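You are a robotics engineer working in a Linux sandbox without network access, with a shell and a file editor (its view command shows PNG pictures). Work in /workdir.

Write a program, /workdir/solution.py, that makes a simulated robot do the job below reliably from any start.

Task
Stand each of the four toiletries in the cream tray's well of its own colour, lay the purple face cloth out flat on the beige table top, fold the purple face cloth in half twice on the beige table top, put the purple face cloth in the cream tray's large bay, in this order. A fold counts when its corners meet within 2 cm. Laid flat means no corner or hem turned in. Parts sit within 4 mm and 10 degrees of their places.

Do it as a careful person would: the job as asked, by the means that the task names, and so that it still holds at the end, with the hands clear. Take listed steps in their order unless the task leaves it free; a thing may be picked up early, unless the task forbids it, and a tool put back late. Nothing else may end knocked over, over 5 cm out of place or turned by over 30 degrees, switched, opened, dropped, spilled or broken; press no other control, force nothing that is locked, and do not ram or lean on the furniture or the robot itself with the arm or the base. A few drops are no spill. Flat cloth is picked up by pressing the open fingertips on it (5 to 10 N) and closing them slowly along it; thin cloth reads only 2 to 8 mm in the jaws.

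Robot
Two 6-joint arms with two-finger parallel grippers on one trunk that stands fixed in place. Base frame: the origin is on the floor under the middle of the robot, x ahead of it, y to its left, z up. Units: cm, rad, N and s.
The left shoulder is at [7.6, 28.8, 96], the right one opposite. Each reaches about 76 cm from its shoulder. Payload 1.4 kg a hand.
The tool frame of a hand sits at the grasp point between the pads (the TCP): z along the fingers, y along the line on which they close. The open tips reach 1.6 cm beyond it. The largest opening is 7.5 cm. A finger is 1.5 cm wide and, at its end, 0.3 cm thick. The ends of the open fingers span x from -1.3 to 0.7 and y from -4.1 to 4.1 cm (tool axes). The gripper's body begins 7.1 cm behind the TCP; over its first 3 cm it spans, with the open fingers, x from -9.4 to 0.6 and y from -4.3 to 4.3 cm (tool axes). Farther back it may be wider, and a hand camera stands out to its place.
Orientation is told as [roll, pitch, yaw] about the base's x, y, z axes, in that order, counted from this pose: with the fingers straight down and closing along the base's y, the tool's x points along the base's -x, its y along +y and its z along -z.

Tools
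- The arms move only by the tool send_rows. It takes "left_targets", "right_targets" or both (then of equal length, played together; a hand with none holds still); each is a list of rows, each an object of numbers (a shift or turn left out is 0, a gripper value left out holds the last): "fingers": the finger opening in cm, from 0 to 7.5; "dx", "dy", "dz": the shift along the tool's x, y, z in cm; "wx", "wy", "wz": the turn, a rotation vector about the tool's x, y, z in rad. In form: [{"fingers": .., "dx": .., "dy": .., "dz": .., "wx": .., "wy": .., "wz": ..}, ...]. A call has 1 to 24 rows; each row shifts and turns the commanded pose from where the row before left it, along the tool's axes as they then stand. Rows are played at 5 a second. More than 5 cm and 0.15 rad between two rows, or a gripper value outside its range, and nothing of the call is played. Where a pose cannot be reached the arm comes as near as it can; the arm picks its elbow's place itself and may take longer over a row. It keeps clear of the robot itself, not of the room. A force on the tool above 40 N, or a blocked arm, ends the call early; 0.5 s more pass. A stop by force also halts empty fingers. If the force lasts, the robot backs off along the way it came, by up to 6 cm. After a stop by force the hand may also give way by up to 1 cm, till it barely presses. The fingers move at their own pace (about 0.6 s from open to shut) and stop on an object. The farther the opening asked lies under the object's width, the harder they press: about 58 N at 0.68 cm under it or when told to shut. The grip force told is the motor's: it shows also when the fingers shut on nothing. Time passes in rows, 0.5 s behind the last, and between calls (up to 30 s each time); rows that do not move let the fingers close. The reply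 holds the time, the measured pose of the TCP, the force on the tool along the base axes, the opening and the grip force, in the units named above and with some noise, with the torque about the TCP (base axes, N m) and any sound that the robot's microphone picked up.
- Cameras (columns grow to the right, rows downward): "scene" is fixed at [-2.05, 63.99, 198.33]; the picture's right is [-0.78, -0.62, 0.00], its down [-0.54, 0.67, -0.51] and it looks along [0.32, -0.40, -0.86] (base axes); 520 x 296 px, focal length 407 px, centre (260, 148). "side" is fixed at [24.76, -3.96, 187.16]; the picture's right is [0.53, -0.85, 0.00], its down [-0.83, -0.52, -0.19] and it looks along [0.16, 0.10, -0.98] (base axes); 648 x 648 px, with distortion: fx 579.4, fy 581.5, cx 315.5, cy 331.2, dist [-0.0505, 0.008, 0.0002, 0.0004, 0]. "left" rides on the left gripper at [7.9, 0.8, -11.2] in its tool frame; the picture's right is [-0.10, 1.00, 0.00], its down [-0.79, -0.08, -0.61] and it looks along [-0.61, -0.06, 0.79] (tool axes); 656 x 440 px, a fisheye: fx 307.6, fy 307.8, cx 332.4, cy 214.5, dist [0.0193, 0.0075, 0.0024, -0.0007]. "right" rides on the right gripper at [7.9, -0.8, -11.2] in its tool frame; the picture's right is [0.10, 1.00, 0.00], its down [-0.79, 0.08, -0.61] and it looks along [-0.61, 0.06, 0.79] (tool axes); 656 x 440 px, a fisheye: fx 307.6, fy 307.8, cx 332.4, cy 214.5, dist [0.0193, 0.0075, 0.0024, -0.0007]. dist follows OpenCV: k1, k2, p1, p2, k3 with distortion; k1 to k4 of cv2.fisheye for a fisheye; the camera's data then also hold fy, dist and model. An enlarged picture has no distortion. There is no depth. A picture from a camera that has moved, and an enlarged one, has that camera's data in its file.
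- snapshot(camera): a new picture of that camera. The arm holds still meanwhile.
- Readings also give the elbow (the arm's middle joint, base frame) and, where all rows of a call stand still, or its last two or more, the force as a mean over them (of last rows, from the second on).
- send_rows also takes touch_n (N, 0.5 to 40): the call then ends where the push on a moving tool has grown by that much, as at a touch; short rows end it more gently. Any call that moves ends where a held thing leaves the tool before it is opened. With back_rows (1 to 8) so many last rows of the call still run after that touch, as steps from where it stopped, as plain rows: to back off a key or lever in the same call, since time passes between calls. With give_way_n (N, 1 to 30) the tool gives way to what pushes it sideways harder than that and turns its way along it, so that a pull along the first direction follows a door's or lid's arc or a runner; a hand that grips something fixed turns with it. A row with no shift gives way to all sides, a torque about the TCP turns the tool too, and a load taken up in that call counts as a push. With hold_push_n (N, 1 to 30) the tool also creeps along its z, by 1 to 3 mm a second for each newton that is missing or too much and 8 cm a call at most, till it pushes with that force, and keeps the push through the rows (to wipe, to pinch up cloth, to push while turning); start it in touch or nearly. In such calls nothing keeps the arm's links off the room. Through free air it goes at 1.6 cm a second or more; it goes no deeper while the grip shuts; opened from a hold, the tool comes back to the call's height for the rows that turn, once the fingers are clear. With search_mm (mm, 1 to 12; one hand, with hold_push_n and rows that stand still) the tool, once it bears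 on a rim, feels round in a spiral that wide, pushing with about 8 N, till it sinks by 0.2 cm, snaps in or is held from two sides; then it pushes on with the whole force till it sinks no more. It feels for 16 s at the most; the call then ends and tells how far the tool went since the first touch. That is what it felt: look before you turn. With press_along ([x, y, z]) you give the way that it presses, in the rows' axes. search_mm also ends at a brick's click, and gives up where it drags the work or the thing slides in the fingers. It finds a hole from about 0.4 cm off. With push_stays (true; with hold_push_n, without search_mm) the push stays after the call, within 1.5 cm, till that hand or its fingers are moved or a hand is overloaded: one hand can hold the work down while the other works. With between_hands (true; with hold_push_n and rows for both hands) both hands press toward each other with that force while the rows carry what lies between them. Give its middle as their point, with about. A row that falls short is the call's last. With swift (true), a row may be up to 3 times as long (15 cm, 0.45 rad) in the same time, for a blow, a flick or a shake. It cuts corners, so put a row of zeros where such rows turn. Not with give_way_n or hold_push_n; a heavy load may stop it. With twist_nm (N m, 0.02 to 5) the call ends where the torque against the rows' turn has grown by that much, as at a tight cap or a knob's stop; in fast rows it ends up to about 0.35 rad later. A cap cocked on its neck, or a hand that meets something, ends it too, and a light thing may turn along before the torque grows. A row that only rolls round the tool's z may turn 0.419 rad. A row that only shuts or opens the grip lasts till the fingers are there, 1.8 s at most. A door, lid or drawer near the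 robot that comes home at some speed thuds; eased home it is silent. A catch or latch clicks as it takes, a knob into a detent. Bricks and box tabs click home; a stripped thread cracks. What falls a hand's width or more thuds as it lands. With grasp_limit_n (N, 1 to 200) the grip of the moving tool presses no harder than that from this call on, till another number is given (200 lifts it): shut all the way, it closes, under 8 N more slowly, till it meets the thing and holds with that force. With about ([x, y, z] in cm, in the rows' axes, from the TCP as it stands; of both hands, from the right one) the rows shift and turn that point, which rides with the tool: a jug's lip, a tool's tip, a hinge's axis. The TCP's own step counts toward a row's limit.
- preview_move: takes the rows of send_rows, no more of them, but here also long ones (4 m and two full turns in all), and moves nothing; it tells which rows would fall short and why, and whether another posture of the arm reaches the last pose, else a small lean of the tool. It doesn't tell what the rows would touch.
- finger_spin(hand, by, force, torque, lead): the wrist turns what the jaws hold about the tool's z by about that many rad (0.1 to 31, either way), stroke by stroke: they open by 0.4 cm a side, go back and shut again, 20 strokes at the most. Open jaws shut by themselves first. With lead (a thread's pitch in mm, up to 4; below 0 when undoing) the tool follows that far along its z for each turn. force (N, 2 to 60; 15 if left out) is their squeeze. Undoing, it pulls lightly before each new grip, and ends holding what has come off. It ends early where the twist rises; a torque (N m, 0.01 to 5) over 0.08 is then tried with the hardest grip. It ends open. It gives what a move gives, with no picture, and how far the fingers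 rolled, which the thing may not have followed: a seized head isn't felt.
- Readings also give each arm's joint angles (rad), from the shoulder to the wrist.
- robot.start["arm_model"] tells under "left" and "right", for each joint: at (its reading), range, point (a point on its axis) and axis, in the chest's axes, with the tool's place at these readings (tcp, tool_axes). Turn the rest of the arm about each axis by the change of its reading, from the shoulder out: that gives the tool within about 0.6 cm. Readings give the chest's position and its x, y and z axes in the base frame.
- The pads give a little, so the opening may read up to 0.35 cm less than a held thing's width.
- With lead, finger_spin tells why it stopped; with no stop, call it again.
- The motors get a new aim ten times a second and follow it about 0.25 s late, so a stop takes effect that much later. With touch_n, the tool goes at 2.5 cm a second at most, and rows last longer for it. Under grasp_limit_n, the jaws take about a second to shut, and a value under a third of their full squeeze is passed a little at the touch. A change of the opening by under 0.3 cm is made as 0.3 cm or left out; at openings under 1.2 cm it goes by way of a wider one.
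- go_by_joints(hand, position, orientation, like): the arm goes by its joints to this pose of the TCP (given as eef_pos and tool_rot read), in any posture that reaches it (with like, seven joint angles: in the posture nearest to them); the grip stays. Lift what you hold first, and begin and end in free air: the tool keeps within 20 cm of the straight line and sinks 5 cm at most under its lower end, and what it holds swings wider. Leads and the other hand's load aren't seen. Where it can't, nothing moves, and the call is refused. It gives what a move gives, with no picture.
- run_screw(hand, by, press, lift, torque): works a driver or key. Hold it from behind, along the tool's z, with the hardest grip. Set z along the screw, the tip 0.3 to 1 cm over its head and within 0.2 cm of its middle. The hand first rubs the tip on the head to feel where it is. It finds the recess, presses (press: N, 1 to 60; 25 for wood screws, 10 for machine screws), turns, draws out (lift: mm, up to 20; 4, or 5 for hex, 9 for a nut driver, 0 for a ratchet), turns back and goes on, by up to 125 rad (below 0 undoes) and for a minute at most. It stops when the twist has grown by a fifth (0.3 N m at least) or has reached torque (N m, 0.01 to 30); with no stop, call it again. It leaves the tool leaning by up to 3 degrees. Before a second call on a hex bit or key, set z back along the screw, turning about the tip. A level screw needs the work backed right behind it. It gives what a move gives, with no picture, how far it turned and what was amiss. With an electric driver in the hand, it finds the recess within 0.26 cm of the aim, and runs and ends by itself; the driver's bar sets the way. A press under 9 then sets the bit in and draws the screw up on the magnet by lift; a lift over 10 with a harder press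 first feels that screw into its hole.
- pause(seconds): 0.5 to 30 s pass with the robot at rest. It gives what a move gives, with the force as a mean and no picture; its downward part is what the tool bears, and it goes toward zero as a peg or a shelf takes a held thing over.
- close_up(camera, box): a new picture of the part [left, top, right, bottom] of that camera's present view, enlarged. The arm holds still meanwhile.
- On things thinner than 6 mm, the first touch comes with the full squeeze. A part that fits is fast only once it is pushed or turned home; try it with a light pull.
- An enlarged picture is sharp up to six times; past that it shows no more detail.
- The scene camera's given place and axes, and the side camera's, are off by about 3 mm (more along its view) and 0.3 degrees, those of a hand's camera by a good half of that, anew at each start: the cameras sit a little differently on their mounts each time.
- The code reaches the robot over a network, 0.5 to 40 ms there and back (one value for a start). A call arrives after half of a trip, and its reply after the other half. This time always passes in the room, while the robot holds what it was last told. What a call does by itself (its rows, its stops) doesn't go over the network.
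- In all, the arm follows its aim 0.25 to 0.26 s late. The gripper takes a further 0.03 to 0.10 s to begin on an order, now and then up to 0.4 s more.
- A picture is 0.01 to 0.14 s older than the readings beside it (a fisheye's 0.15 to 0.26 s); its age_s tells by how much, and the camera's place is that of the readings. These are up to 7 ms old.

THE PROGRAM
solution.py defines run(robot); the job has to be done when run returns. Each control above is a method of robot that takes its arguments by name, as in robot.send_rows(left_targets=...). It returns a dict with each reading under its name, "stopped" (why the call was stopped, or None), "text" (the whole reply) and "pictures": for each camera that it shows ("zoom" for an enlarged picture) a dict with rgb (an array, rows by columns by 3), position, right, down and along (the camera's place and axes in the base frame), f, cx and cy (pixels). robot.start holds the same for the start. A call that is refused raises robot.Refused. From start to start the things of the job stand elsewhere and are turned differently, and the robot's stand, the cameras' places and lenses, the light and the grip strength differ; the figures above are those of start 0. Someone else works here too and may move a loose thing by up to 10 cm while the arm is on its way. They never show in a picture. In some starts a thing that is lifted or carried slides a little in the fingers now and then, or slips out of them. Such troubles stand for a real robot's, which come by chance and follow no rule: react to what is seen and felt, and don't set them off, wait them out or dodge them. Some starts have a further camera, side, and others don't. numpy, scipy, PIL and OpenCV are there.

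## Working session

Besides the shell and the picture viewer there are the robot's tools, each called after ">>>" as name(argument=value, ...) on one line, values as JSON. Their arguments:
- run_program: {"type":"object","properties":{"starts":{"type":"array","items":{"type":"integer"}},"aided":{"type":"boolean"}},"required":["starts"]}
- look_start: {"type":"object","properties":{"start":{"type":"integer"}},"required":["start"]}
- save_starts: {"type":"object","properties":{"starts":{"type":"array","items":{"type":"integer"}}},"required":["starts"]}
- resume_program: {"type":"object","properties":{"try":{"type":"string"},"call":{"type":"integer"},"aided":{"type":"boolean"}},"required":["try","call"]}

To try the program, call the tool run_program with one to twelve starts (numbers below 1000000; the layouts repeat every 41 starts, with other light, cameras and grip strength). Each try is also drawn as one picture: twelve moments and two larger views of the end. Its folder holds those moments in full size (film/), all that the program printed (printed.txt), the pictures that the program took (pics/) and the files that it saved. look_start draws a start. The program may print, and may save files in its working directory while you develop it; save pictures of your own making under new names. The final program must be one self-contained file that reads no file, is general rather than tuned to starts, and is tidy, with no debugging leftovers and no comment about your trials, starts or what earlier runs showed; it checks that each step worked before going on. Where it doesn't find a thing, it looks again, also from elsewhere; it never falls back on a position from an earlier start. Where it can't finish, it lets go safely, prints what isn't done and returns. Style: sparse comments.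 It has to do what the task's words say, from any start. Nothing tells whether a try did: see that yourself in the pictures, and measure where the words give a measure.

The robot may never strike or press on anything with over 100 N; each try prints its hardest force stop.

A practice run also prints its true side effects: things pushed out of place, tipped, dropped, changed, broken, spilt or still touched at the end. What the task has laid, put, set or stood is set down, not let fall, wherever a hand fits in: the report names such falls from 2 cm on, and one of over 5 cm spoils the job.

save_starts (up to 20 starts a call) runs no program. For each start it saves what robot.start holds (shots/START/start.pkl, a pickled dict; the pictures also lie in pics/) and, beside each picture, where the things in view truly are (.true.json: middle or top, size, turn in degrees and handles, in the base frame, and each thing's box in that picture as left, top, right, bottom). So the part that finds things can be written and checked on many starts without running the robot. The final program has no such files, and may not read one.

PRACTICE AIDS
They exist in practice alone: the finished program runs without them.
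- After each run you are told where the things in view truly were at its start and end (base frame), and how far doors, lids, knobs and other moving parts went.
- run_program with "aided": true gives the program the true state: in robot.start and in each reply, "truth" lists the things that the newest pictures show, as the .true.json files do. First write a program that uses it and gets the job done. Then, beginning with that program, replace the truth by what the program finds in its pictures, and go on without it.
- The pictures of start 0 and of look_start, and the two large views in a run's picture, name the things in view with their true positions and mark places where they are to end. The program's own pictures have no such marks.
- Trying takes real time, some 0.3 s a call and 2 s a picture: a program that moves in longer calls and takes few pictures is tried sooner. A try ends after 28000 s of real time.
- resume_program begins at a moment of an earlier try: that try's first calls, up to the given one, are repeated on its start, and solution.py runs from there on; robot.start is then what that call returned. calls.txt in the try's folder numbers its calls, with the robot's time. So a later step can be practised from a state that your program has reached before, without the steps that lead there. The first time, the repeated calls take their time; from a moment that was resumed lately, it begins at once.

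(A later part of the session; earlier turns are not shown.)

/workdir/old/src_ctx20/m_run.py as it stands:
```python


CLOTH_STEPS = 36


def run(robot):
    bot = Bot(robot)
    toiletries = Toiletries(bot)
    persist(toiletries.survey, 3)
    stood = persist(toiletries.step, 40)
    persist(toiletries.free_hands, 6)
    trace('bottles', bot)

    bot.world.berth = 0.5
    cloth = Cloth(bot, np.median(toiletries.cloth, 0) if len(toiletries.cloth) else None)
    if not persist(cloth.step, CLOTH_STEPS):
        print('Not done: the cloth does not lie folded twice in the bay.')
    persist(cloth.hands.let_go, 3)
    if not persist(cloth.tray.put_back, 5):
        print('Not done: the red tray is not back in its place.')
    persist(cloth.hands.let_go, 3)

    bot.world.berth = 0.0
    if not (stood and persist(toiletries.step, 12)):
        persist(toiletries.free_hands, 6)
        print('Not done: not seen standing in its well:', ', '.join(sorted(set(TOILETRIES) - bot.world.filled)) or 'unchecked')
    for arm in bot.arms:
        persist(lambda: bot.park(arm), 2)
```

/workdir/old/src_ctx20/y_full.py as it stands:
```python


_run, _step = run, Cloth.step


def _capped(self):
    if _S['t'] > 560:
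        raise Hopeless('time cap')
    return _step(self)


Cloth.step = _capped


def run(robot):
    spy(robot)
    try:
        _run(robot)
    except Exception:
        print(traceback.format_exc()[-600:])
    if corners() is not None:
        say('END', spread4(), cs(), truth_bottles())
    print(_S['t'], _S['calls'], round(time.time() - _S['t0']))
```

```bash
cd /workdir; cp -r src old/src_ctx21; wc -l src/*.py; cat src/l_job.py
```

```text
   170 src/a_geo.py
   146 src/b_view.py
   383 src/c_world.py
   143 src/d_find.py
   195 src/e_arm.py
   176 src/f_bot.py
   341 src/g_toiletries.py
   117 src/h_outline.py
   285 src/i_hands.py
   168 src/j_cloth.py
   233 src/k_fold.py
   257 src/l_job.py
    31 src/m_run.py
   234 src/x_trace.py
    24 src/y_bottles.py
    62 src/y_cloth.py
    39 src/y_flat.py
   124 src/y_fold.py
    23 src/y_full.py
    14 src/y_lab.py
    10 src/y_smoke.py
  3175 total


class RedTray:
    """Slides the emptied red tray out of the cloth's way, and back."""

    def __init__(self, hands):
        self.hands, self.bot, self.world = hands, hands.bot, hands.world
        self.home, self.slides = None, 0

    def make_room(self, outline):
        """Slides the tray toward the table's edge or along it, if the cloth's place gains by that; tells whether it did."""
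        world = self.world
        if 'red' not in world.known or self.slides > 5:
            return False
        pose = world.pose('red')
        self.home = pose if self.home is None else self.home
        score, square = best_place(self.bot, pose)[0], pose[2] - wrap(pose[2], np.pi / 2)
        limit = min(world.pose('table')[1] - TABLE_SIZE[1] / 2 + 4.8, pose[1])
        goals = [[pose[0], y, square] for y in np.linspace(pose[1], limit, 6)[1:]] + [[x, pose[1], square] for x in (64, 67)]
        gains = [(best_place(self.bot, goal)[0] - score - 0.015 * norm(goal - pose), goal) for goal in np.array(goals)
                 if all(box_distance(within(at, outline.ring), RED_HALF).min() > 0 for at in np.linspace(pose, goal, 8)[1:]) and self.grips(goal)]
        gain, goal = max(gains, key=lambda g: g[0], default=(0, None))
        if gain > 0.45:
            self.slides += 1
            self.slide(goal)
        return gain > 0.45

    def put_back(self):
        """True once the tray is seen where it stood."""
        if self.home is None:
            return True
        self.bot.watch({self.bot.right: self.world.pose('red')[:2]})
        pose = self.world.pose('red')
        if norm(pose[:2] - self.home[:2]) < 2.0 and abs(wrap(pose[2] - self.home[2], np.pi / 2)) < 0.2:
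            return True
        self.slide(self.home)
        return False

    def grips(self, goal):
        """(cost, place on the rim, tool axes) for each grip that can slide the tray to `goal`."""
        world, options = self.world, []
        for outward in circle(4):
            rim = outward * (RED_HALF - 0.25)
            spots = [(placed(at, rim), at[:2] - placed(at, outward)) for at in (world.pose('red'), goal)]
            if min(world.on_table(xy) for xy, _ in spots) > 3:
                options += [(cost + 0.5 * spots[0][1][1], rim, R) for cost, R in self.hands.edge_axes(self.bot.right, spots, 3.0, ignore=['red'])]
        return options

    def slide(self, goal):
        bot, hands, world, arm = self.bot, self.hands, self.world, self.bot.right
        pose = world.pose('red')
        goal = np.r_[goal[:2], pose[2] + wrap(goal[2] - pose[2], np.pi / 2)]
        _, rim, R = min(self.grips(goal), key=lambda option: option[0], default=[None] * 3)
        if rim is None:
            raise Trouble('the red tray cannot be gripped')
        view = hands.hover({arm: (placed(pose, rim), R)})[arm]
        seen = world.pose('red')
        if norm(seen[:2] - pose[:2]) > 2 or abs(seen[2] - pose[2]) > 0.2:
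            raise Trouble('the red tray has moved')
        xy = placed(seen, rim)
        bot.play({arm: [by_tip(lifted(xy, z), R) for z in (77.5, 75.5, 74.5)]}, step=2.0, fingers=3.0, rest=1)
        bot.grip([arm], 0.0)
        trace('rim', bot, arm.opening, arm.tip, xy, view.confirms)
        if not 0.1 < arm.opening < 1.2:
            raise Trouble('the fingers missed the red tray')
        grip, z = within(seen, arm.tip), arm.tip[2] + 0.15
        way = [by_tip(lifted(placed(at, grip), z), turn((at[2] - seen[2]) * UP) @ R) for at in np.linspace(seen, goal, 6)[1:]]
        bot.play({arm: way}, step=1.5, rest=2)
        world.put('red', goal)
        hands.release([arm])
        bot.look(arm)


class Cloth:
    """Takes the cloth from flat over the two folds into the bay, and starts over where a look shows a step has failed."""

    def __init__(self, bot, centre):
        self.bot, self.world, self.hands = bot, bot.world, ClothHands(bot)
        self.stower = Stower(self.hands)
        self.flattener, self.folder, self.tray = Flattener(self.hands), Folder(self.hands, self.stower), RedTray(self.hands)
        self.centre = centre
        self.folds, self.side, self.open_corners = 0, 0, NOWHERE
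        self.stowed, self.busy, self.approved, self.doubtful = False, False, False, False
        self.nudges, self.rejected, self.unfoldings = 0, 0, 0

    def look(self):
        z = FLOOR_Z + 1.5 if self.stowed else TABLE_Z + 0.3
        outline = None if self.centre is None else self.hands.observe(self.centre, z)
        views = self.bot.scan()
        while outline is None:
            view = next(views, None)
            if view is None:
                raise Hopeless('the cloth is not found')
            glimpse = Outline([view], view.origin, 60)
            if glimpse.found:
                outline = self.hands.observe(glimpse.centre, z)
        self.centre = outline.centre
        return outline

    @staticmethod
    def folds_shown(outline):
        """How often the cloth is folded in half, if its outline is a clean rectangle of such a size; else None."""
        corners, gaps = outline.box()
        lengths = np.sort(norm(corners - np.roll(corners, 1, 0)))
        whole, half = np.abs(lengths - CLOTH_SIDE) < 1.5, np.abs(lengths - CLOTH_SIDE / 2 - 0.9) < 2.2
        trace('shape', None, lengths, gaps, outline.area / CLOTH_SIDE ** 2)
        if whole.all() and gaps.max() < 0.9 and outline.area > 0.95 * CLOTH_SIDE ** 2:
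            return 0
        if half[:2].all() and np.abs(lengths[2:] - CLOTH_SIDE - 0.8).max() < 2.2 and gaps.max() < 2.0:
            return 1
        return 2 if half.all() and gaps.max() < 2.4 else None

    @staticmethod
    def squared(outline):
        """The outline of the folded cloth about its middle, with x away from the robot."""
        corners = near_and_far(outline.box()[0])
        return within(np.r_[corners.mean((0, 1)), bearing((corners[:, 0] - corners[:, 1]).sum(0)) - np.pi / 2], outline.ring)

    def even(self, outline):
        """Whether the corners of the first fold meet. A hem that overhangs widens the outline, a sideways shift lengthens it,
        and a hem that is turned in narrows it."""
        local = self.squared(outline)
        width, shift = breadth(local, -13, 13), (breadth(local[:, ::-1], -5.5, -2.5) - 29.65) / 0.93
        trace('even', self.bot, width, shift, self.rejected)
        return self.accepts(max(math.hypot(2 * max(width - 15.0, 0), shift) - 1.85, 0.55 - shift, 3 * (14.75 - width)))

    def neat(self, outline):
        """Whether the corners of the second fold meet: layers that lie askew cover more of the table."""
        side, width = math.sqrt(outline.area), breadth(self.squared(outline)[:, ::-1], 2, 6)
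        trace('neat', self.bot, side, width, self.rejected)
        return self.accepts(3 * max(side - 16.2, 14.9 - side, 13.9 - width))

    def intact(self, outline):
        """Whether the stack has kept its shape on the way to the bay."""
        side, length = math.sqrt(outline.area), max(cv2.minAreaRect(outline.ring.astype(np.float32))[1])
        trace('intact', self.bot, side, length, self.rejected)
        return self.accepts(max(side - 15.4, 12.8 - side, length - 17.5) / 3)

    def accepts(self, excess):
        """Whether a measure that is this far out of its bounds will do. Each rejection widens the bounds a little,
        and anything will do once there is no time left to start over."""
        good = excess <= 0.12 * self.rejected
        if not good and self.bot.clock > TIME_LIMIT - TIME_TO_START_OVER:
            self.doubtful = good = True
        self.rejected += not good
        return good

    def in_bay(self, outline):
        local = within(self.world.pose('kit'), outline.centre) - [BAY_X, 0]
        return abs(local[0]) < 5 and abs(local[1]) < 10

    def settle_in_bay(self, outline):
        """True if the stack is clear of the bay's walls; else slides it toward the middle."""
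        kit = self.world.pose('kit')
        local = within(kit, outline.ring) - [BAY_X, 0]
        low, high = np.percentile(local, [3, 97], axis=0)
        over = np.maximum(high, -low) - BAY_HALF
        trace('bay', None, low, high)
        if over.max() < 0.3 or self.nudges == 3:
            return True
        self.nudges += 1
        self.hands.slide(outline.centre, placed(kit, -np.clip((low + high) / 2, -3, 3) * (over > -1)) - kit[:2], FLOOR_Z + 2.4)
        return False

    def fold_once(self, outline, place):
        plan = self.folder.first_fold_plan(outline, place)
        if plan:
            end, self.side = plan[2:]
            self.folds, self.open_corners = 1, placed(end, np.array([[-14, 14.7], [-14, -14.7]]))
            self.approved, self.unfoldings = False, 0
            self.flattener.begin()
            self.folder.first_fold(*plan)
            self.centre = placed(end, [-7, 0])
        return plan

    def fold_twice(self, outline):
        corners = outline.box()[0]
        plans = self.folder.second_fold_plans(corners, self.side) or self.folder.second_fold_plans(corners, 1 - self.side)
        if plans:
            end = plans[0][4]
            self.folder.second_fold(plans[0])
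            self.approved, self.nudges = False, 0
            self.folds, self.open_corners, self.centre = 2, end[:1], (outline.centre + end.mean(0)) / 2
        return plans

    def stow(self, outline):
        """Puts the stack into the bay, or slides it to where it can be taken; False if neither can be done."""
        corners = outline.box()[0]
        plan = self.stower.plan(corners, self.open_corners[0])
        shift = self.stower.better_place(corners, self.open_corners[0], plan[0]) if plan[0] > 1.8 and self.nudges < 2 else None
        if shift is not None:
            self.nudges += 1
            self.hands.slide(outline.centre, shift, TABLE_Z + 2.3)
            self.open_corners, self.centre = self.open_corners + shift, outline.centre + shift
        elif np.isfinite(plan[0]):
            self.open_corners = self.stower.stow(plan)[None]
            self.stowed, self.centre, self.nudges = True, placed(self.world.pose('kit'), [BAY_X, 0]), 0
        return shift is not None or np.isfinite(plan[0])

    def step(self):
        """Does the next thing; True once the cloth lies folded in the bay."""
        self.hands.setbacks += self.busy
        self.busy = True
        self.hands.let_go()
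        if self.hands.setbacks % 3 == 2:
            self.bot.park(*self.bot.arms)
        done = self.advance(self.look())
        self.busy, self.hands.setbacks = False, 0
        return done

    def advance(self, outline):
        shown = self.folds_shown(outline)
        self.folds *= outline.area < 0.75 * CLOTH_SIDE ** 2
        trace('stage', self.bot, self.folds, shown, self.side)
        self.stowed = self.in_bay(outline)
        if self.stowed and self.folds == 2 and self.intact(outline):
            return self.settle_in_bay(outline)
        if not self.folds and self.tray.make_room(outline):
            return False
        place = best_place(self.bot, self.world.pose('red') if 'red' in self.world.known else None)[1]
        if shown == 0 and self.fold_once(outline, place):
            return False
        if self.folds and shown == self.folds and not self.stowed:
            self.approved = self.approved or (self.even if shown == 1 else self.neat)(outline)
            if self.approved and (self.fold_twice if shown == 1 else self.stow)(outline):
                return False
        self.undo(outline, place)
        return False

    def undo(self, outline, place):
        """Makes a move toward the flat cloth."""
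        self.approved, self.stowed, self.doubtful = False, False, False
        if self.folds == 1 and self.unfoldings < 2 and abs(outline.area / CLOTH_SIDE ** 2 - 0.52) < 0.06:
            self.unfoldings += 1
            self.centre = self.flattener.unfold(outline.box()[0], (-0.6, 0.6)[self.side], place)
            return
        if self.folds and outline.area < 0.6 * CLOTH_SIDE ** 2:
            self.flattener.begin(1 + (outline.area < 0.36 * CLOTH_SIDE ** 2), self.open_corners)
        self.folds = 0
        self.centre = self.flattener.advance(outline, place)


def persist(step, tries, in_time=lambda: True):
    """Repeats a step till it gets through and reports nothing left to do."""
    for _ in range(tries):
        try:
            if not in_time():
                raise Hopeless('out of time')
            if step() is not False:
                return True
        except Hopeless as reason:
            print('Giving up:', reason)
            break
        except Exception as trouble:
            trace('trouble', None, trouble if isinstance(trouble, Trouble) else traceback.format_exc()[-500:])
            print('Setback:', str(trouble)[:60])
    return False
```

```bash
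cd /workdir; cat src/j_cloth.py
```

```text
NOWHERE = np.zeros((0, 2))


def best_place(bot, red):
    """(score, middle) of the best place for the flat cloth, with the red tray at the pose `red`."""
    world, half = bot.world, CLOTH_SIDE / 2
    middles = np.stack(np.mgrid[42.5:52:1.0, -20:22:0.5], -1).reshape(-1, 2)
    edge = middles[:, None] + sides([half, half], 13, 0)[0]
    gaps = [world.on_table(edge) - 0.5, world.from_leaflet(edge) - 0.5, box_distance(within(world.pose('kit'), edge), KIT_HALF)]
    if red is not None:
        gaps.append(box_distance(within(red, edge), RED_HALF))
    room = np.min(gaps, (0, 2))
    reach = np.max([norm(middles + [half - 1.3, np.sign(arm.kin.base[1]) * (half - 1.3)] - arm.kin.base) for arm in bot.arms], 0)
    score = np.minimum(room, 3.5) + 0.1 * np.minimum(room, 7) - 0.05 * reach - np.maximum(reach - 58, 0) - 0.1 * np.abs(middles[:, 0] - 44.5)
    return score.max(), middles[score.argmax()]


class Flattener:
    """Works the cloth toward lying flat at its place, one move at a time."""
    # How far inside a corner to pinch. Deep inside, only the top layer is caught.
    SHALLOW, DEEP = 2.0, 4.6

    def __init__(self, hands):
        self.hands, self.bot = hands, hands.bot
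        self.begin()

    def begin(self, folds=0, own_corners=NOWHERE):
        self.folds, self.own_corners, self.held_at = folds, own_corners, NOWHERE
        self.inset = self.DEEP if folds else self.SHALLOW
        self.largest, self.stalls = 0.0, 0

    def worth(self, corner):
        fresh = norm(self.held_at - corner.at).min(initial=9) > 4
        own = norm(self.own_corners - corner.at).min(initial=9) < 5
        return corner.squareness * (1 if fresh else 0.7) + 0.25 * fresh * (corner.angle < 2.2) + 0.6 * own + self.hands.whim()

    def pair_worth(self, a, b):
        """How likely the cloth is to hang flat when held at these two corners."""
        span = norm(a.at - b.at)
        straight = min(max((run for run, edge in zip(c.runs, c.edges) if edge @ (o.at - c.at) > 0.95 * span), default=0) for c, o in ((a, b), (b, a)))
        return self.worth(a) + self.worth(b) + 0.4 * min(straight / span, 1) - 0.15 * max(span - CLOTH_SIDE - 1.5, 0)

    def axes(self, arm, corner):
        heading = arm.heading(corner.at)
        yaw = heading + wrap(bearing(corner.edges[0]) - heading, np.pi / 2) if self.folds else None
        return self.hands.pinch_axes(arm, corner.at + self.inset * corner.inward, yaw)

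    def best_pair(self, outline):
        """The two corners to lift the cloth by, {arm: (corner, tool axes)}; None if it has to be drawn over first."""
        hands, left, right = self.hands, self.bot.left, self.bot.right
        pairs = sorted(((self.pair_worth(a, b), a, b) for a, b in itertools.permutations(outline.corners, 2)
                        if a.at[1] > b.at[1] and norm(a.at - b.at) > 10), key=lambda p: -p[0])
        for worth, a, b in pairs:
            if worth < pairs[0][0] - 0.45 or hands.setbacks % 3 == 2:
                break
            spots = {arm: c.at + self.inset * c.inward for arm, c in ((left, a), (right, b))}
            axes = {left: self.axes(left, a), right: self.axes(right, b)}
            if all(np.isfinite(cost) for cost, _ in axes.values()):
                if all(hands.apart({arm: by_tip(lifted(spots[arm], z), R) for arm, (_, R) in axes.items()}) > 3.0 for z in (75, 81)):
                    return {left: (a, axes[left][1]), right: (b, axes[right][1])}
        return None

    def draw_over(self, outline, place, high):
        """Drags the cloth by its best corner across its place, so that the rest of it trails within the other hand's reach."""
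        hands, options = self.hands, []
        side = 1 if outline.centre[1] < place[1] else -1
        for corner, arm in itertools.product(outline.corners, self.bot.arms):
            start = corner.at + self.inset * corner.inward
            cost, R = self.axes(arm, corner)
            for x, beyond in itertools.product((34, 38, 42, 46), (12, 8, 4, 0, -4)):
                goal = np.array([x, place[1] + side * beyond])
                if norm(goal - arm.kin.base) < 59 and (high or norm(goal - start) > 6):
                    room = self.bot.world.clearance(lifted(np.linspace(start, goal, 8)[2:], 75)).min()
                    detour = 0.01 * abs(x - start[0]) - 0.02 * beyond - 0.03 * min(room, 8)
                    options.append((0.3 * cost - self.worth(corner) + 0.01 * start[0] + detour, corner, arm, R, goal))
        cost, corner, arm, R, goal = min(options, key=lambda o: o[0], default=[np.inf] * 5)
        if not np.isfinite(cost):
            raise Trouble('no corner of the cloth can be reached')
        self.bot.make_way(arm, corner.at, goal, place - [0, side * 12])
        hands.pinch({arm: (corner, R)}, self.inset, 2 ** self.folds)
        start, yaw = arm.tip[:2], facing(R)
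        stops = [(start + (goal - start) * t, z) for t, z in zip(np.linspace(0, 1, 6), (76.5, 77.5, 77.5, 77.5, 77, 74.9))]
        if self.bot.world.clearance(lifted(np.linspace(start, goal, 20)[1:], 76)).min() < 4:
            stops = [(start, 84)] + [(xy, 84) for xy, _ in stops[1:]] + stops[-1:]
        if high:
            back = np.array([goal[0] + 8, place[1] - side * 12])
            stops = [(start, 80), (start, 96), ((start + back) / 2, 105)]
            stops += [(back + (goal - back) * t, z) for t, z in ((0, 107), (0.35, 96), (0.65, 84), (0.9, 77), (1, 74.9))]
        hands.carry({arm: [hands.carrying(arm, lifted(xy, z), yaw + t * wrap(arm.heading(goal) - yaw))
                           for (xy, z), t in zip(stops, np.linspace(0, 1, len(stops)))]}, step=3.0)
        hands.release([arm])
        self.held_at, self.own_corners = NOWHERE, NOWHERE
        if high:
            self.begin(0, goal[None])
        return (place + goal) / 2 if high else (outline.centre + goal - start + goal) / 2

    def unfold(self, corners, shift, place):
        """Opens a single fold by the corners of its top layer, which lies this far to the left of the middle."""
        hands, near = self.hands, near_and_far(corners)[0]
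        left, inset, spots = unit(near[0] - near[1]), self.DEEP * math.sqrt(0.5), {}
        for arm, outward in zip(self.bot.arms, (1, -1)):
            xy = near.mean(0) + (shift + outward * (CLOTH_SIDE / 2 - inset - 0.3)) * left - (inset + 0.3) * left_of(left)
            cost, R = hands.pinch_axes(arm, xy, bearing(-left_of(left)))
            if not np.isfinite(cost):
                raise Trouble('the top layer cannot be reached')
            spots[arm] = xy, R
        if hands.apart({arm: by_tip(lifted(xy, 75), R) for arm, (xy, R) in spots.items()}) < 2.5:
            raise Trouble('the hands hinder each other')
        hands.hover(spots)
        todo = list(spots)
        for attempt in range(3):
            todo = hands.close_on_top({arm: spots[arm] for arm in todo}, 2, attempt)
            if not todo:
                self.begin()
                return self.spread(False, place, self.DEEP)
        raise Trouble('the fingers do not catch the top layer')

    def spread(self, away, place, inset):
        """Lifts the cloth with both hands, draws it taut and lays it down, toward the robot or `away` from it."""
        bot, hands, arms = self.bot, self.hands, self.bot.arms
        line, length = bot.left.tip[:2] - bot.right.tip[:2], CLOTH_SIDE - 0.65 * inset
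        span, end = norm(line), place[0] + (1 if away else -1) * (length - CLOTH_SIDE / 2)
        yaws = {arm: np.clip(facing(arm.pose[1]) + np.pi / 2 - bearing(line), -0.6, 0.6) for arm in arms}

        def hangs_free(x):
            hem = lifted(np.c_[np.full(7, x), place[1] + np.linspace(-15, 15, 7)], 78)
            tips = {arm: np.array([x, place[1] + np.sign(arm.kin.base[1]) * 11, 108]) for arm in arms}
            return x > 26 and bot.world.clearance(hem).min() > 1 and all(hands.reaching(arm, tip, yaws[arm]) for arm, tip in tips.items())

        tops = end + (-1 if away else 1) * np.arange(31.0, 15, -1.5)
        top = next(filter(hangs_free, tops), tops[-1])

        def through(*stops):
            return {arm: [hands.carrying(arm, [x, place[1] + np.sign(arm.kin.base[1]) * apart / 2, z], yaws[arm]) for x, z, apart in stops]
                    for arm in arms}

        middle = np.clip((bot.left.tip[0] + bot.right.tip[0]) / 2, 36, 55)
        ways = through((middle, 90, span - 1), ((middle + top) / 2, 100, span - 1), (top, 108, span - 1))
        hands.carry({arm: [hands.carrying(arm, arm.tip + 4 * UP, facing(arm.pose[1]))] + way for arm, way in ways.items()}, 3.0, 1)
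        for span in np.arange(min(span + 1, 42), 43, 2.0):
            hands.carry(through((top, 108, span)), rest=1)
            taut = norm(bot.left.tip - bot.right.tip)
            trace('stretch', bot, span, taut, away)
            if span - taut > 1.3:
                break
        hands.carry(through((top, TABLE_Z + length + 2.8, taut + 0.2)), rest=4)
        stops = ((0.11, TABLE_Z + length - 1.2), (0.4, TABLE_Z + length - 11), (0.74, 81), (0.96, 76), (1, 74.9))
        hands.carry(through(*((top + t * (end - top), z, taut + 0.2) for t, z in stops)), rest=1)
        self.held_at, self.own_corners = np.array([arm.tip[:2] for arm in arms]), NOWHERE
        hands.release(arms)
        return place

    def advance(self, outline, place):
        """Makes the next move, and tells where the cloth should lie after it."""
        if outline.area > 1.08 * self.largest:
            self.largest, self.stalls = outline.area, 0
        if self.folds or self.stalls > 3:
            return self.draw_over(outline, place, True)
        pair = self.best_pair(outline)
        if pair:
            inward = sum(corner.inward for corner in self.hands.pinch(pair, self.inset).values())
            middle = self.spread(inward @ left_of(unit(self.bot.left.tip - self.bot.right.tip)[:2]) > 0.3, place, self.inset)
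        else:
            middle = self.draw_over(outline, place, False)
        self.stalls += 1
        return middle
```

```bash
cd /workdir; cat src/k_fold.py; cat src/m_run.py; cat src/y_cloth.py src/y_full.py
```

```text
def near_and_far(corners):
    """A rectangle's corners as [[near left, near right], [far left, far right]]."""
    pairs = corners[np.argsort(corners[:, 0])].reshape(2, 2, 2)
    return np.array([pair[np.argsort(-pair[:, 1])] for pair in pairs])


class Folder:
    """Folds the flat cloth toward the robot, then sideways."""
    INSET, WIDE, SPLAY = 2.3, 5.4, rad(6)
    # The second fold shortens the outer layer. The first makes up for half of that by pinching askew, which shifts its layers sideways.
    TWIST, OFFSET = rad([-12.5, 12.5]), -0.6
    HANG = [(-20.5, 92.3), (-18.5, 89.6), (-12.5, 84.7), (-7, 79.7), (-2, 76.7), (0, 76.0)]
    # The second fold: its radius, its distance from the lower hems when the hems meet, and the fingertips' last height.
    RADIUS, LOWER, LAST = 1.9, 15.4, 76.8
    GRIP, BEFORE = 7.2, 6.0
    ARCH = [(0.05, 77.2), (0.2, 81.5), (0.4, 85), (0.58, 86), (0.78, 84.5), (0.92, 81.5), (1, LAST + 2.5)]

    def __init__(self, hands, stower):
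        self.hands, self.bot, self.stower = hands, hands.bot, stower

    def first_fold_plan(self, outline, place):
        """({arm: (place to pinch, tool axes)}, the cloth's corners, the fold's last pose, the side to lift next);
        None if the cloth lies unhandily."""
        corners, best = near_and_far(outline.box()[0]), (np.inf,)
        for dy in (0, 1, -1, 2, -2, 3.5, -3.5, 6, -6):
            for cost, end, side in self.fold_places(place[1], dy) if best[0] > 2.2 else ():
                if cost + 0.3 < best[0]:
                    awkward, spots = self.first_grips(corners, end, side)
                    best = min(best, (cost + 0.2 * awkward, spots, corners, end, side), key=lambda plan: plan[0])
        return best[1:] or None

    def fold_places(self, y, dy):
        """(cost, the first fold's last pose, the side to lift next), by how well the second fold will go there; the best first."""
        places = []
        for x, side in itertools.product((45.5, 44.0, 42.5, 48.0, 50.5), (1, 0)):
            end = np.array([x, y + dy, 0.0])
            room = self.bot.world.clearance(lifted(placed(end, sides([10, CLOTH_SIDE / 2], 12, 0)[0] - [9.5, 0]), 74.5)).min()
            if room > 0.3 or dy == 0:
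                folded = placed(end, np.array([[-14.5, 15.5], [-14.5, -15.5], [1, -15.5], [1, 15.5]]))
                cost = min((plan[0] for plan in self.second_fold_plans(folded, side)), default=9)
                places.append((cost + 0.04 * abs(dy) + 0.07 * abs(x - 45.5) + 0.5 * max(0.3 - room, 0), end, side))
        return sorted(places, key=lambda option: option[0])

    def first_grips(self, corners, end, side):
        """(cost, {arm: (place to pinch, tool axes)}) of the grips that take the cloth to the pose `end`."""
        hands, middles, options = self.hands, corners.mean(0), []
        ahead, half = -left_of(unit(middles[0] - middles[1])), norm(middles[0] - middles[1]) / 2 - self.INSET
        closing, laying = bearing(ahead) + self.TWIST[side], [(s, z, 0, self.WIDE) for s, z in self.HANG[:1] + self.HANG[3::2]]
        for arm, outward in zip(self.bot.arms, (1, -1)):
            xy = middles.mean(0) + outward * half * left_of(ahead) + self.OFFSET * ahead
            options.append([])
            for face in (1, -1):
                costs = hands.leans(arm, xy, toward(closing), face, [(0, 74.5, 0, self.WIDE), (0, 81, 0, self.WIDE)])
                costs += hands.leans(arm, placed(end, [0, outward * half]), toward(end[2]), face, laying)
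                options[-1] += [(c, xy, tool(closing + face * np.pi / 2, lean)) for c, lean in zip(costs, LEANS) if np.isfinite(c)]
        for pair in sorted(itertools.product(*options), key=lambda pair: pair[0][0] + pair[1][0]):
            spots = {arm: option[1:] for arm, option in zip(self.bot.arms, pair)}
            if hands.apart({arm: by_tip(lifted(xy, 75), R) for arm, (xy, R) in spots.items()}) > 4.0:
                return pair[0][0] + pair[1][0], spots
        return np.inf, None

    def pinch_middle(self, spots):
        hands = self.hands
        trace('mid', self.bot, spots)
        empty = hands.close_on(spots, self.WIDE)
        trace('mid', self.bot, spots)
        if empty:
            hands.smooth_out(spots, self.WIDE)
            raise Trouble('the fingers catch no cloth')

    def first_fold(self, spots, corners, end, side):
        """Lifts the cloth by the middles of two hems, so that it hangs double, and lays it down so."""
        bot, hands = self.bot, self.hands
        ahead, views = unit((corners[1] - corners[0]).sum(0)), hands.hover(spots)
        for k, arm in enumerate(bot.arms):
            (near, far), inward = corners[:, k], (2 * k - 1) * left_of(ahead)
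            shifts = [hem_shift(views[arm], xy, way) for xy, way in ((near + 5.5 * inward, ahead), (far + 5.5 * inward, -ahead), ((near + far) / 2, inward))]
            a, b, c = (shift or 0.0 for shift in shifts)
            trace('middle', bot, arm.name, shifts)
            if shifts.count(None) > 1 or abs(a + b) > 1.5:
                raise Trouble('the cloth has shifted')
            spots[arm] = (near + far) / 2 + ((a - b) / 2 + self.OFFSET) * ahead + (c + self.INSET) * inward, spots[arm][1]
        self.pinch_middle(spots)
        start = np.r_[(bot.left.tip + bot.right.tip)[:2] / 2, bearing(bot.left.tip - bot.right.tip) - np.pi / 2]
        half = norm(bot.left.tip - bot.right.tip) / 2 + 0.2

        def through(stops):
            ways = {arm: [] for arm in bot.arms}
            for (arm, outward), (pose, s, z) in itertools.product(zip(bot.arms, (1, -1)), stops):
                R = turn((pose[2] - start[2] - self.TWIST[side]) * UP) @ spots[arm][1]
                R = rolled(R, -outward * left_of(toward(pose[2])), self.SPLAY * np.clip((z - 79) / 6, 0, 1))
                ways[arm].append(by_tip(lifted(placed(pose, [s, outward * half]), z), R))
            return ways

        hands.carry(through([(start, 0, 78), (start, 0, self.HANG[0][1]), (end, *self.HANG[0])]), rest=8)
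        hands.carry(through([(end, *stop) for stop in self.HANG[1:]]), 2.0, rest=1)
        bot.grip(bot.arms, 5.0)
        bot.rise({arm: arm.pose[0][2] + 7 for arm in bot.arms}, step=2.5)

    def second_fold_plans(self, corners, side):
        """(cost, arm, place on the hem to lift, way to the other hem, that hem's corners, tool axes), the best first."""
        hands, plans = self.hands, []
        start, end = near_and_far(corners).transpose(1, 0, 2)[[side, 1 - side]]
        scoop = hands.SCOOPS[2]
        edge, way = start[0] + self.GRIP * unit(start[1] - start[0]), unit((end - start).sum(0))
        for arm in self.bot.arms:
            for cost, R in hands.edge_axes(arm, [(edge + scoop.start * way, way)], scoop.opening, scoop.rolls[0]):
                last = hands.reaching(arm, lifted(end.mean(0) - 3 * way, 76.8), facing(R))
                if last and math.cos(facing(R)) > 0 and arm.room(*last, 6.0) > 0.2:
                    plans.append((cost + math.acos(min(-last[1][2, 2], 1)), arm, edge, way, end, R))
        stowing = self.stower.outlook(np.r_[end, ((start + end) / 2)[::-1]], end[0]) if plans else 0
        return sorted([(cost + 0.5 * stowing, *rest) for cost, *rest in plans], key=lambda plan: plan[0])

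    def second_fold(self, plan):
        """Carries one short hem over to the other in an arch, and comes again till the fold lies midway."""
        bot, hands = self.bot, self.hands
        _, arm, edge, way, end, R = plan
        bot.make_way(arm, edge, end[0])
        hands.scoop(arm, edge, way, R, 2)
        start, yaw, along = arm.tip[:2], facing(arm.pose[1]), unit(end[1] - end[0])
        goal, arch = end[0] + (self.GRIP - 0.35) * along - self.BEFORE * way, self.ARCH

        def through(stops):
            return {arm: [hands.carrying(arm, lifted(start + t * (goal - start), z), yaw) for t, z in stops]}

        hem = 0.0
        for attempt in range(4):
            hands.carry(through(arch), rest=2)
            seen = hem_and_fold(bot.look(arm), end[0], -way, along, self.RADIUS)
            if seen is None:
                break
            hem = hem if attempt else seen[0]
            excess = np.clip(seen[1] - hem - self.LOWER, -2, ((end[0] - goal) @ way - 3.0) / 1.6)
            trace('lower', bot, {arm: seen[1] - hem}, {arm: (arm.tip[:2] - end[0]) @ -way}, seen[0])
            if abs(excess) < 0.5 or attempt == 3:
                break
            goal = goal + 1.6 * excess * way
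            arch = [(0.85, 82), (0.6, 85), *self.ARCH[2:]] if excess < 0 else self.ARCH[-2:]
        hands.carry(through([(1, self.LAST)]), rest=1)
        hands.slip_out(arm, 3 * way, 6.0)


class Stower:
    """Carries the twice folded cloth to the bay by its open corner, which keeps the layers together."""
    LIFT = [(0.5, 78), (2, 83), (5, 90), (7, 97)]
    LAY = [(9, 93.5), (8, 87), (4, 81), (1.3, 77.6), (0, 76.2)]
    # The hand's roll while it carries, and how far beyond the fingertips the stack's middle comes to lie.
    ROLL, BEYOND = rad(30), 5.5

    def __init__(self, hands):
        self.hands, self.bot, self.world = hands, hands.bot, hands.world
        self.kit, self.layings = np.full(3, np.inf), {}

    def taking(self, arm, side, corner, inward):
        """(cost, level tool axes) of the grip. A leaning hand tends to miss the lower layers."""
        start, end, opening, rolls = self.hands.SCOOPS[4][:4]
        stops = [(start, z, rolls[0], opening) for z in (75.5, 81)] + [(end + s, z, rolls[1], 1) for s, z in self.LIFT[:3]]
        cost = self.hands.leans(arm, corner, inward, side, stops) + 12 * np.maximum(np.abs(LEANS) - rad(5), 0)
        return cost.min(), tool(bearing(inward) + side * np.pi / 2, LEANS[cost.argmin()])

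    def laying(self, arm, side):
        """(cost, the fingertips' last place, the way from there to the stack's middle, the way to slip out, tool axes) in the bay."""
        kit, options = self.world.pose('kit'), []
        if np.abs(kit - self.kit).max() > 0.03:
            self.kit, self.layings = kit, {}
        if (arm, side) not in self.layings:
            for skew, quarter, roll in itertools.product((0, 8, -8), range(4), self.ROLL - rad([0, 10, 20])):
                if skew and min(option[0] for option in options) < 2.8:
                    break
                diagonal = toward(rad(45 + 90 * quarter + skew))
                body, out = (placed(kit, way) - kit[:2] for way in (diagonal, -diagonal * [1, 7.5]))
                end = placed(kit, [BAY_X, 0]) - self.BEYOND * body
                cost = self.hands.leans(arm, end, body, side, [(s, z, roll, 3) for s, z in self.LAY[::2]])
                cost += self.hands.leans(arm, end + out, body, side, [(0, 76.2, roll, 5), (0, 81, roll, 5)]) + 3 * (self.ROLL - roll) + abs(skew) / 6
                options.append((cost.min(), end, body, out, rolled(tool(bearing(body) + side * np.pi / 2, LEANS[cost.argmin()]), body, roll)))
            self.layings[arm, side] = min(options, key=lambda option: option[0])
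        return self.layings[arm, side]

    def plan(self, corners, open_corner):
        """(cost, arm, the side that its hand faces, the corner, the way inward from it, tool axes)."""
        corner = corners[norm(corners - open_corner).argmin()]
        inward, plans = unit(corners.mean(0) - corner), [(np.inf,)]
        for arm, side in itertools.product(self.bot.arms, (1, -1)):
            if norm(placed(self.world.pose('kit'), [BAY_X, 0]) - arm.kin.base) < 62 and np.isfinite(self.laying(arm, side)[0]):
                cost, R = self.taking(arm, side, corner, inward)
                plans.append((cost + 0.5 * self.laying(arm, side)[0], arm, side, corner, inward, R))
        return min(plans, key=lambda plan: plan[0])

    def outlook(self, corners, open_corner):
        """What it will cost to stow a stack that lies so, if need be after sliding it aside."""
        best = self.plan(corners, open_corner)[0]
        for shift in np.array([[0, -6], [0, 9], [0, 18]]) if best > 2.5 else ():
            best = min(best, 1.5 + self.plan(corners + shift, open_corner + shift)[0])
        return min(best, 9)

    def better_place(self, corners, open_corner, cost):
        """The shift after which the stack can be taken at a clearly lower cost; None if there is none."""
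        ring, best = np.linspace(corners, np.roll(corners, 1, 0), 6).reshape(-1, 2), (min(cost - 0.7, 9), None)
        for shift in np.stack(np.meshgrid([0.0, 4, -3], [0, 4, -4, 8, -8, 13, -13, 18]), -1).reshape(-1, 2)[1:]:
            swept = ring + np.linspace(shift / 4, shift, 4)[:, None]
            if self.world.clearance(lifted(swept, 75)).min() > 0.3 and self.world.on_table(swept).min() > 1 and best[0] > 0.8:
                best = min(best, (self.plan(corners + shift, open_corner + shift)[0] + 0.03 * norm(shift), shift), key=lambda option: option[0])
        return best[1]

    def stow(self, plan):
        """Lays the stack into the bay, and tells where its open corner lies."""
        bot, hands = self.bot, self.hands
        _, arm, side, corner, inward, R = plan

        def along(xy, way, axes, stops):
            return [by_tip(lifted(xy + s * way, z), axes) for s, z in stops]

        def column(pose):
            return arm.column(arm.kin.inverse(*pose)[0], np.array([100, 103, 106]))

        _, end, body, out, bay_R = self.laying(arm, side)
        bot.make_way(arm, corner, end)
        hands.scoop(arm, corner, inward, R, 4)
        lift = along(arm.tip[:2], inward, rolled(R, inward, self.ROLL), self.LIFT)
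        up, down = column(lift[-1]), column(*along(end, body, bay_R, self.LAY[:1]))
        hands.carry({arm: lift + list(zip(*arm.kin.forward(np.r_[up[:-1], np.linspace(up[-1], down[-1], 12)])[:2]))}, 3.0, 2)
        kit = self.world.pose('kit')
        bot.look(arm)
        moved = self.world.pose('kit')
        shift, turned = placed(moved, within(kit, end)) - end, turn(wrap(moved[2] - kit[2]) * UP)
        end, body, out, bay_R = end + shift, turned[:2, :2] @ body, turned[:2, :2] @ out, turned @ bay_R
        down = [(p + lifted(shift, 0), axes) for p, axes in zip(*arm.kin.forward(down[::-1])[:2])]
        hands.carry({arm: down + along(end, body, bay_R, self.LAY)}, 2.0, 1)
        trace('laid', bot, {arm: end})
        hands.slip_out(arm, out, 5.0)
        return end - 5.4 * body


def run(robot):
    bot = Bot(robot)

    def in_time():
        return bot.clock < TIME_LIMIT

    toiletries = Toiletries(bot)
    persist(toiletries.survey, 3)
    stood = persist(toiletries.step, 40, in_time)
    persist(toiletries.free_hands, 6)
    trace('bottles', bot)

    bot.world.berth = 0.5
    cloth = Cloth(bot, np.median(toiletries.cloth, 0) if len(toiletries.cloth) else None)
    if not persist(cloth.step, 60, in_time):
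        print('Not done: the cloth does not lie folded twice in the bay.')
    elif cloth.doubtful:
        print('Not sure: the corners of the folded cloth may lie more than 2 cm apart.')
    persist(cloth.hands.let_go, 3)
    if not persist(cloth.tray.put_back, 5):
        print('Not done: the red tray is not back in its place.')
    persist(cloth.hands.let_go, 3)

    bot.world.berth = 0.0
    if not (stood and persist(toiletries.step, 12)):
        persist(toiletries.free_hands, 6)
        print('Not done: not seen standing in its well:', ', '.join(sorted(set(TOILETRIES) - bot.world.filled)) or 'unchecked')
    for arm in bot.arms:
        persist(lambda: bot.park(arm), 2)


SC = dict(A=Scoop(2.7, 4.6, 7.2, rad([17, 24]), 1.0, 0.3), B=Scoop(2.7, 5.4, 7.2, rad([17, 43]), 1.0, 0.3), C=Scoop(2.7, 6.2, 7.2, rad([12, 33]), 0.6, 0.3),
          D=Scoop(2.7, 6.4, 7.2, rad([17, 24]), 0.7, 0.3), E=Scoop(2.7, 7.4, 7.2, rad([18, 36]), 0.6, 0.3))


def in_tool(arm):
    return ((corners() - arm.tip) @ arm.pose[1] * [1, 1, -1]).round(1).tolist()


def stack_trial(cloth, kind):
    bot, hands, stower = cloth.bot, cloth.hands, cloth.stower
    say('STACK', kind, 'spread', spread4()[-1], cs())
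    if kind is None or spread4()[-1] > 6.5:
        return
    sc = hands.SCOOPS[4] = SC[kind]
    mid = np.array(_S['T']['purple face cloth']['centre'][:2])
    inward = unit(mid - corners()[:, :2].mean(0))
    edge = corners()[:, :2].mean(0) - 0.7 * inward
    options = [(*stower.taking(arm, side, edge, inward), arm) for arm, side in itertools.product(bot.arms, (1, -1))]
    cost, R, arm = min(options, key=lambda x: x[0] + 0.3 * (x[2] is bot.right))
    say('PLAN', arm.name, [round(float(x[0]), 2) for x in options], edge, inward)
    if not np.isfinite(cost):
        raise Trouble('no plan')
    bot.make_way(arm, edge)
    hands.scoop(arm, edge, inward, R, 4)
    say(' TOOK', arm.opening, in_tool(arm), 'slid', round(float((np.array(_S['T']['purple face cloth']['centre'][:2]) - mid) @ inward), 1))
    at, R = arm.tip[:2], rolled(R, inward, rad(30))
    end = np.array([34.5, 8.0]) + 5 * inward
    top = at + 7 * inward
    hands.carry({arm: [by_tip(lifted(at + s * inward, z), R) for s, z in stower.LIFT] + [by_tip(lifted(top + [0, dy], 98), R) for dy in (9, -3)]}, 4.0, 1)
    say(' HUNG', arm.opening, in_tool(arm))
    hands.carry({arm: [by_tip(lifted(end + s * inward, z - 0.4), R) for s, z in stower.LAY]}, 2.0, 1)
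    hands.slip_out(arm, -3.5 * inward, 5.0)


def run(robot):
    spy(robot)
    k = variant()
    say('VARIANT', k)
    try:
        bot = Bot(robot)
        toiletries = Toiletries(bot)
        persist(toiletries.survey, 3)
        bot.world.berth = 0.5
        cloth = Cloth(bot, np.median(toiletries.cloth, 0) if len(toiletries.cloth) else None)
        cloth.tray.slides = 9
        real, places = cloth.even, cloth.folder.fold_places
        cloth.even = lambda o: real(o) or True
        cloth.folder.fold_places = lambda y, dy: [p for p in places(y, dy) if p[2] == 1]
        while _S['t'] < (220 if cloth.folds else 170) and cloth.folds < 2:
            persist(cloth.step, 1)
        if cloth.folds == 2:
            for j in range(9):
                if _S['t'] < 262:
                    persist(lambda: stack_trial(cloth, 'BCEDA'[(j + k) % 5]), 1)
                    cloth.hands.let_go()
            stack_trial(cloth, None)
        cloth.hands.let_go()
    except Exception:
        print(traceback.format_exc()[-600:])
    print(_S['t'], _S['calls'], round(time.time() - _S['t0']))


_run, _step = run, Cloth.step


def _capped(self):
    if _S['t'] > 600:
        raise Hopeless('time cap')
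    return _step(self)


Cloth.step = _capped


def run(robot):
    spy(robot)
    try:
        _run(robot)
    except Exception:
        print(traceback.format_exc()[-600:])
    if corners() is not None:
        say('END', spread4(), cs(), truth_bottles())
    print(_S['t'], _S['calls'], round(time.time() - _S['t0']))
```

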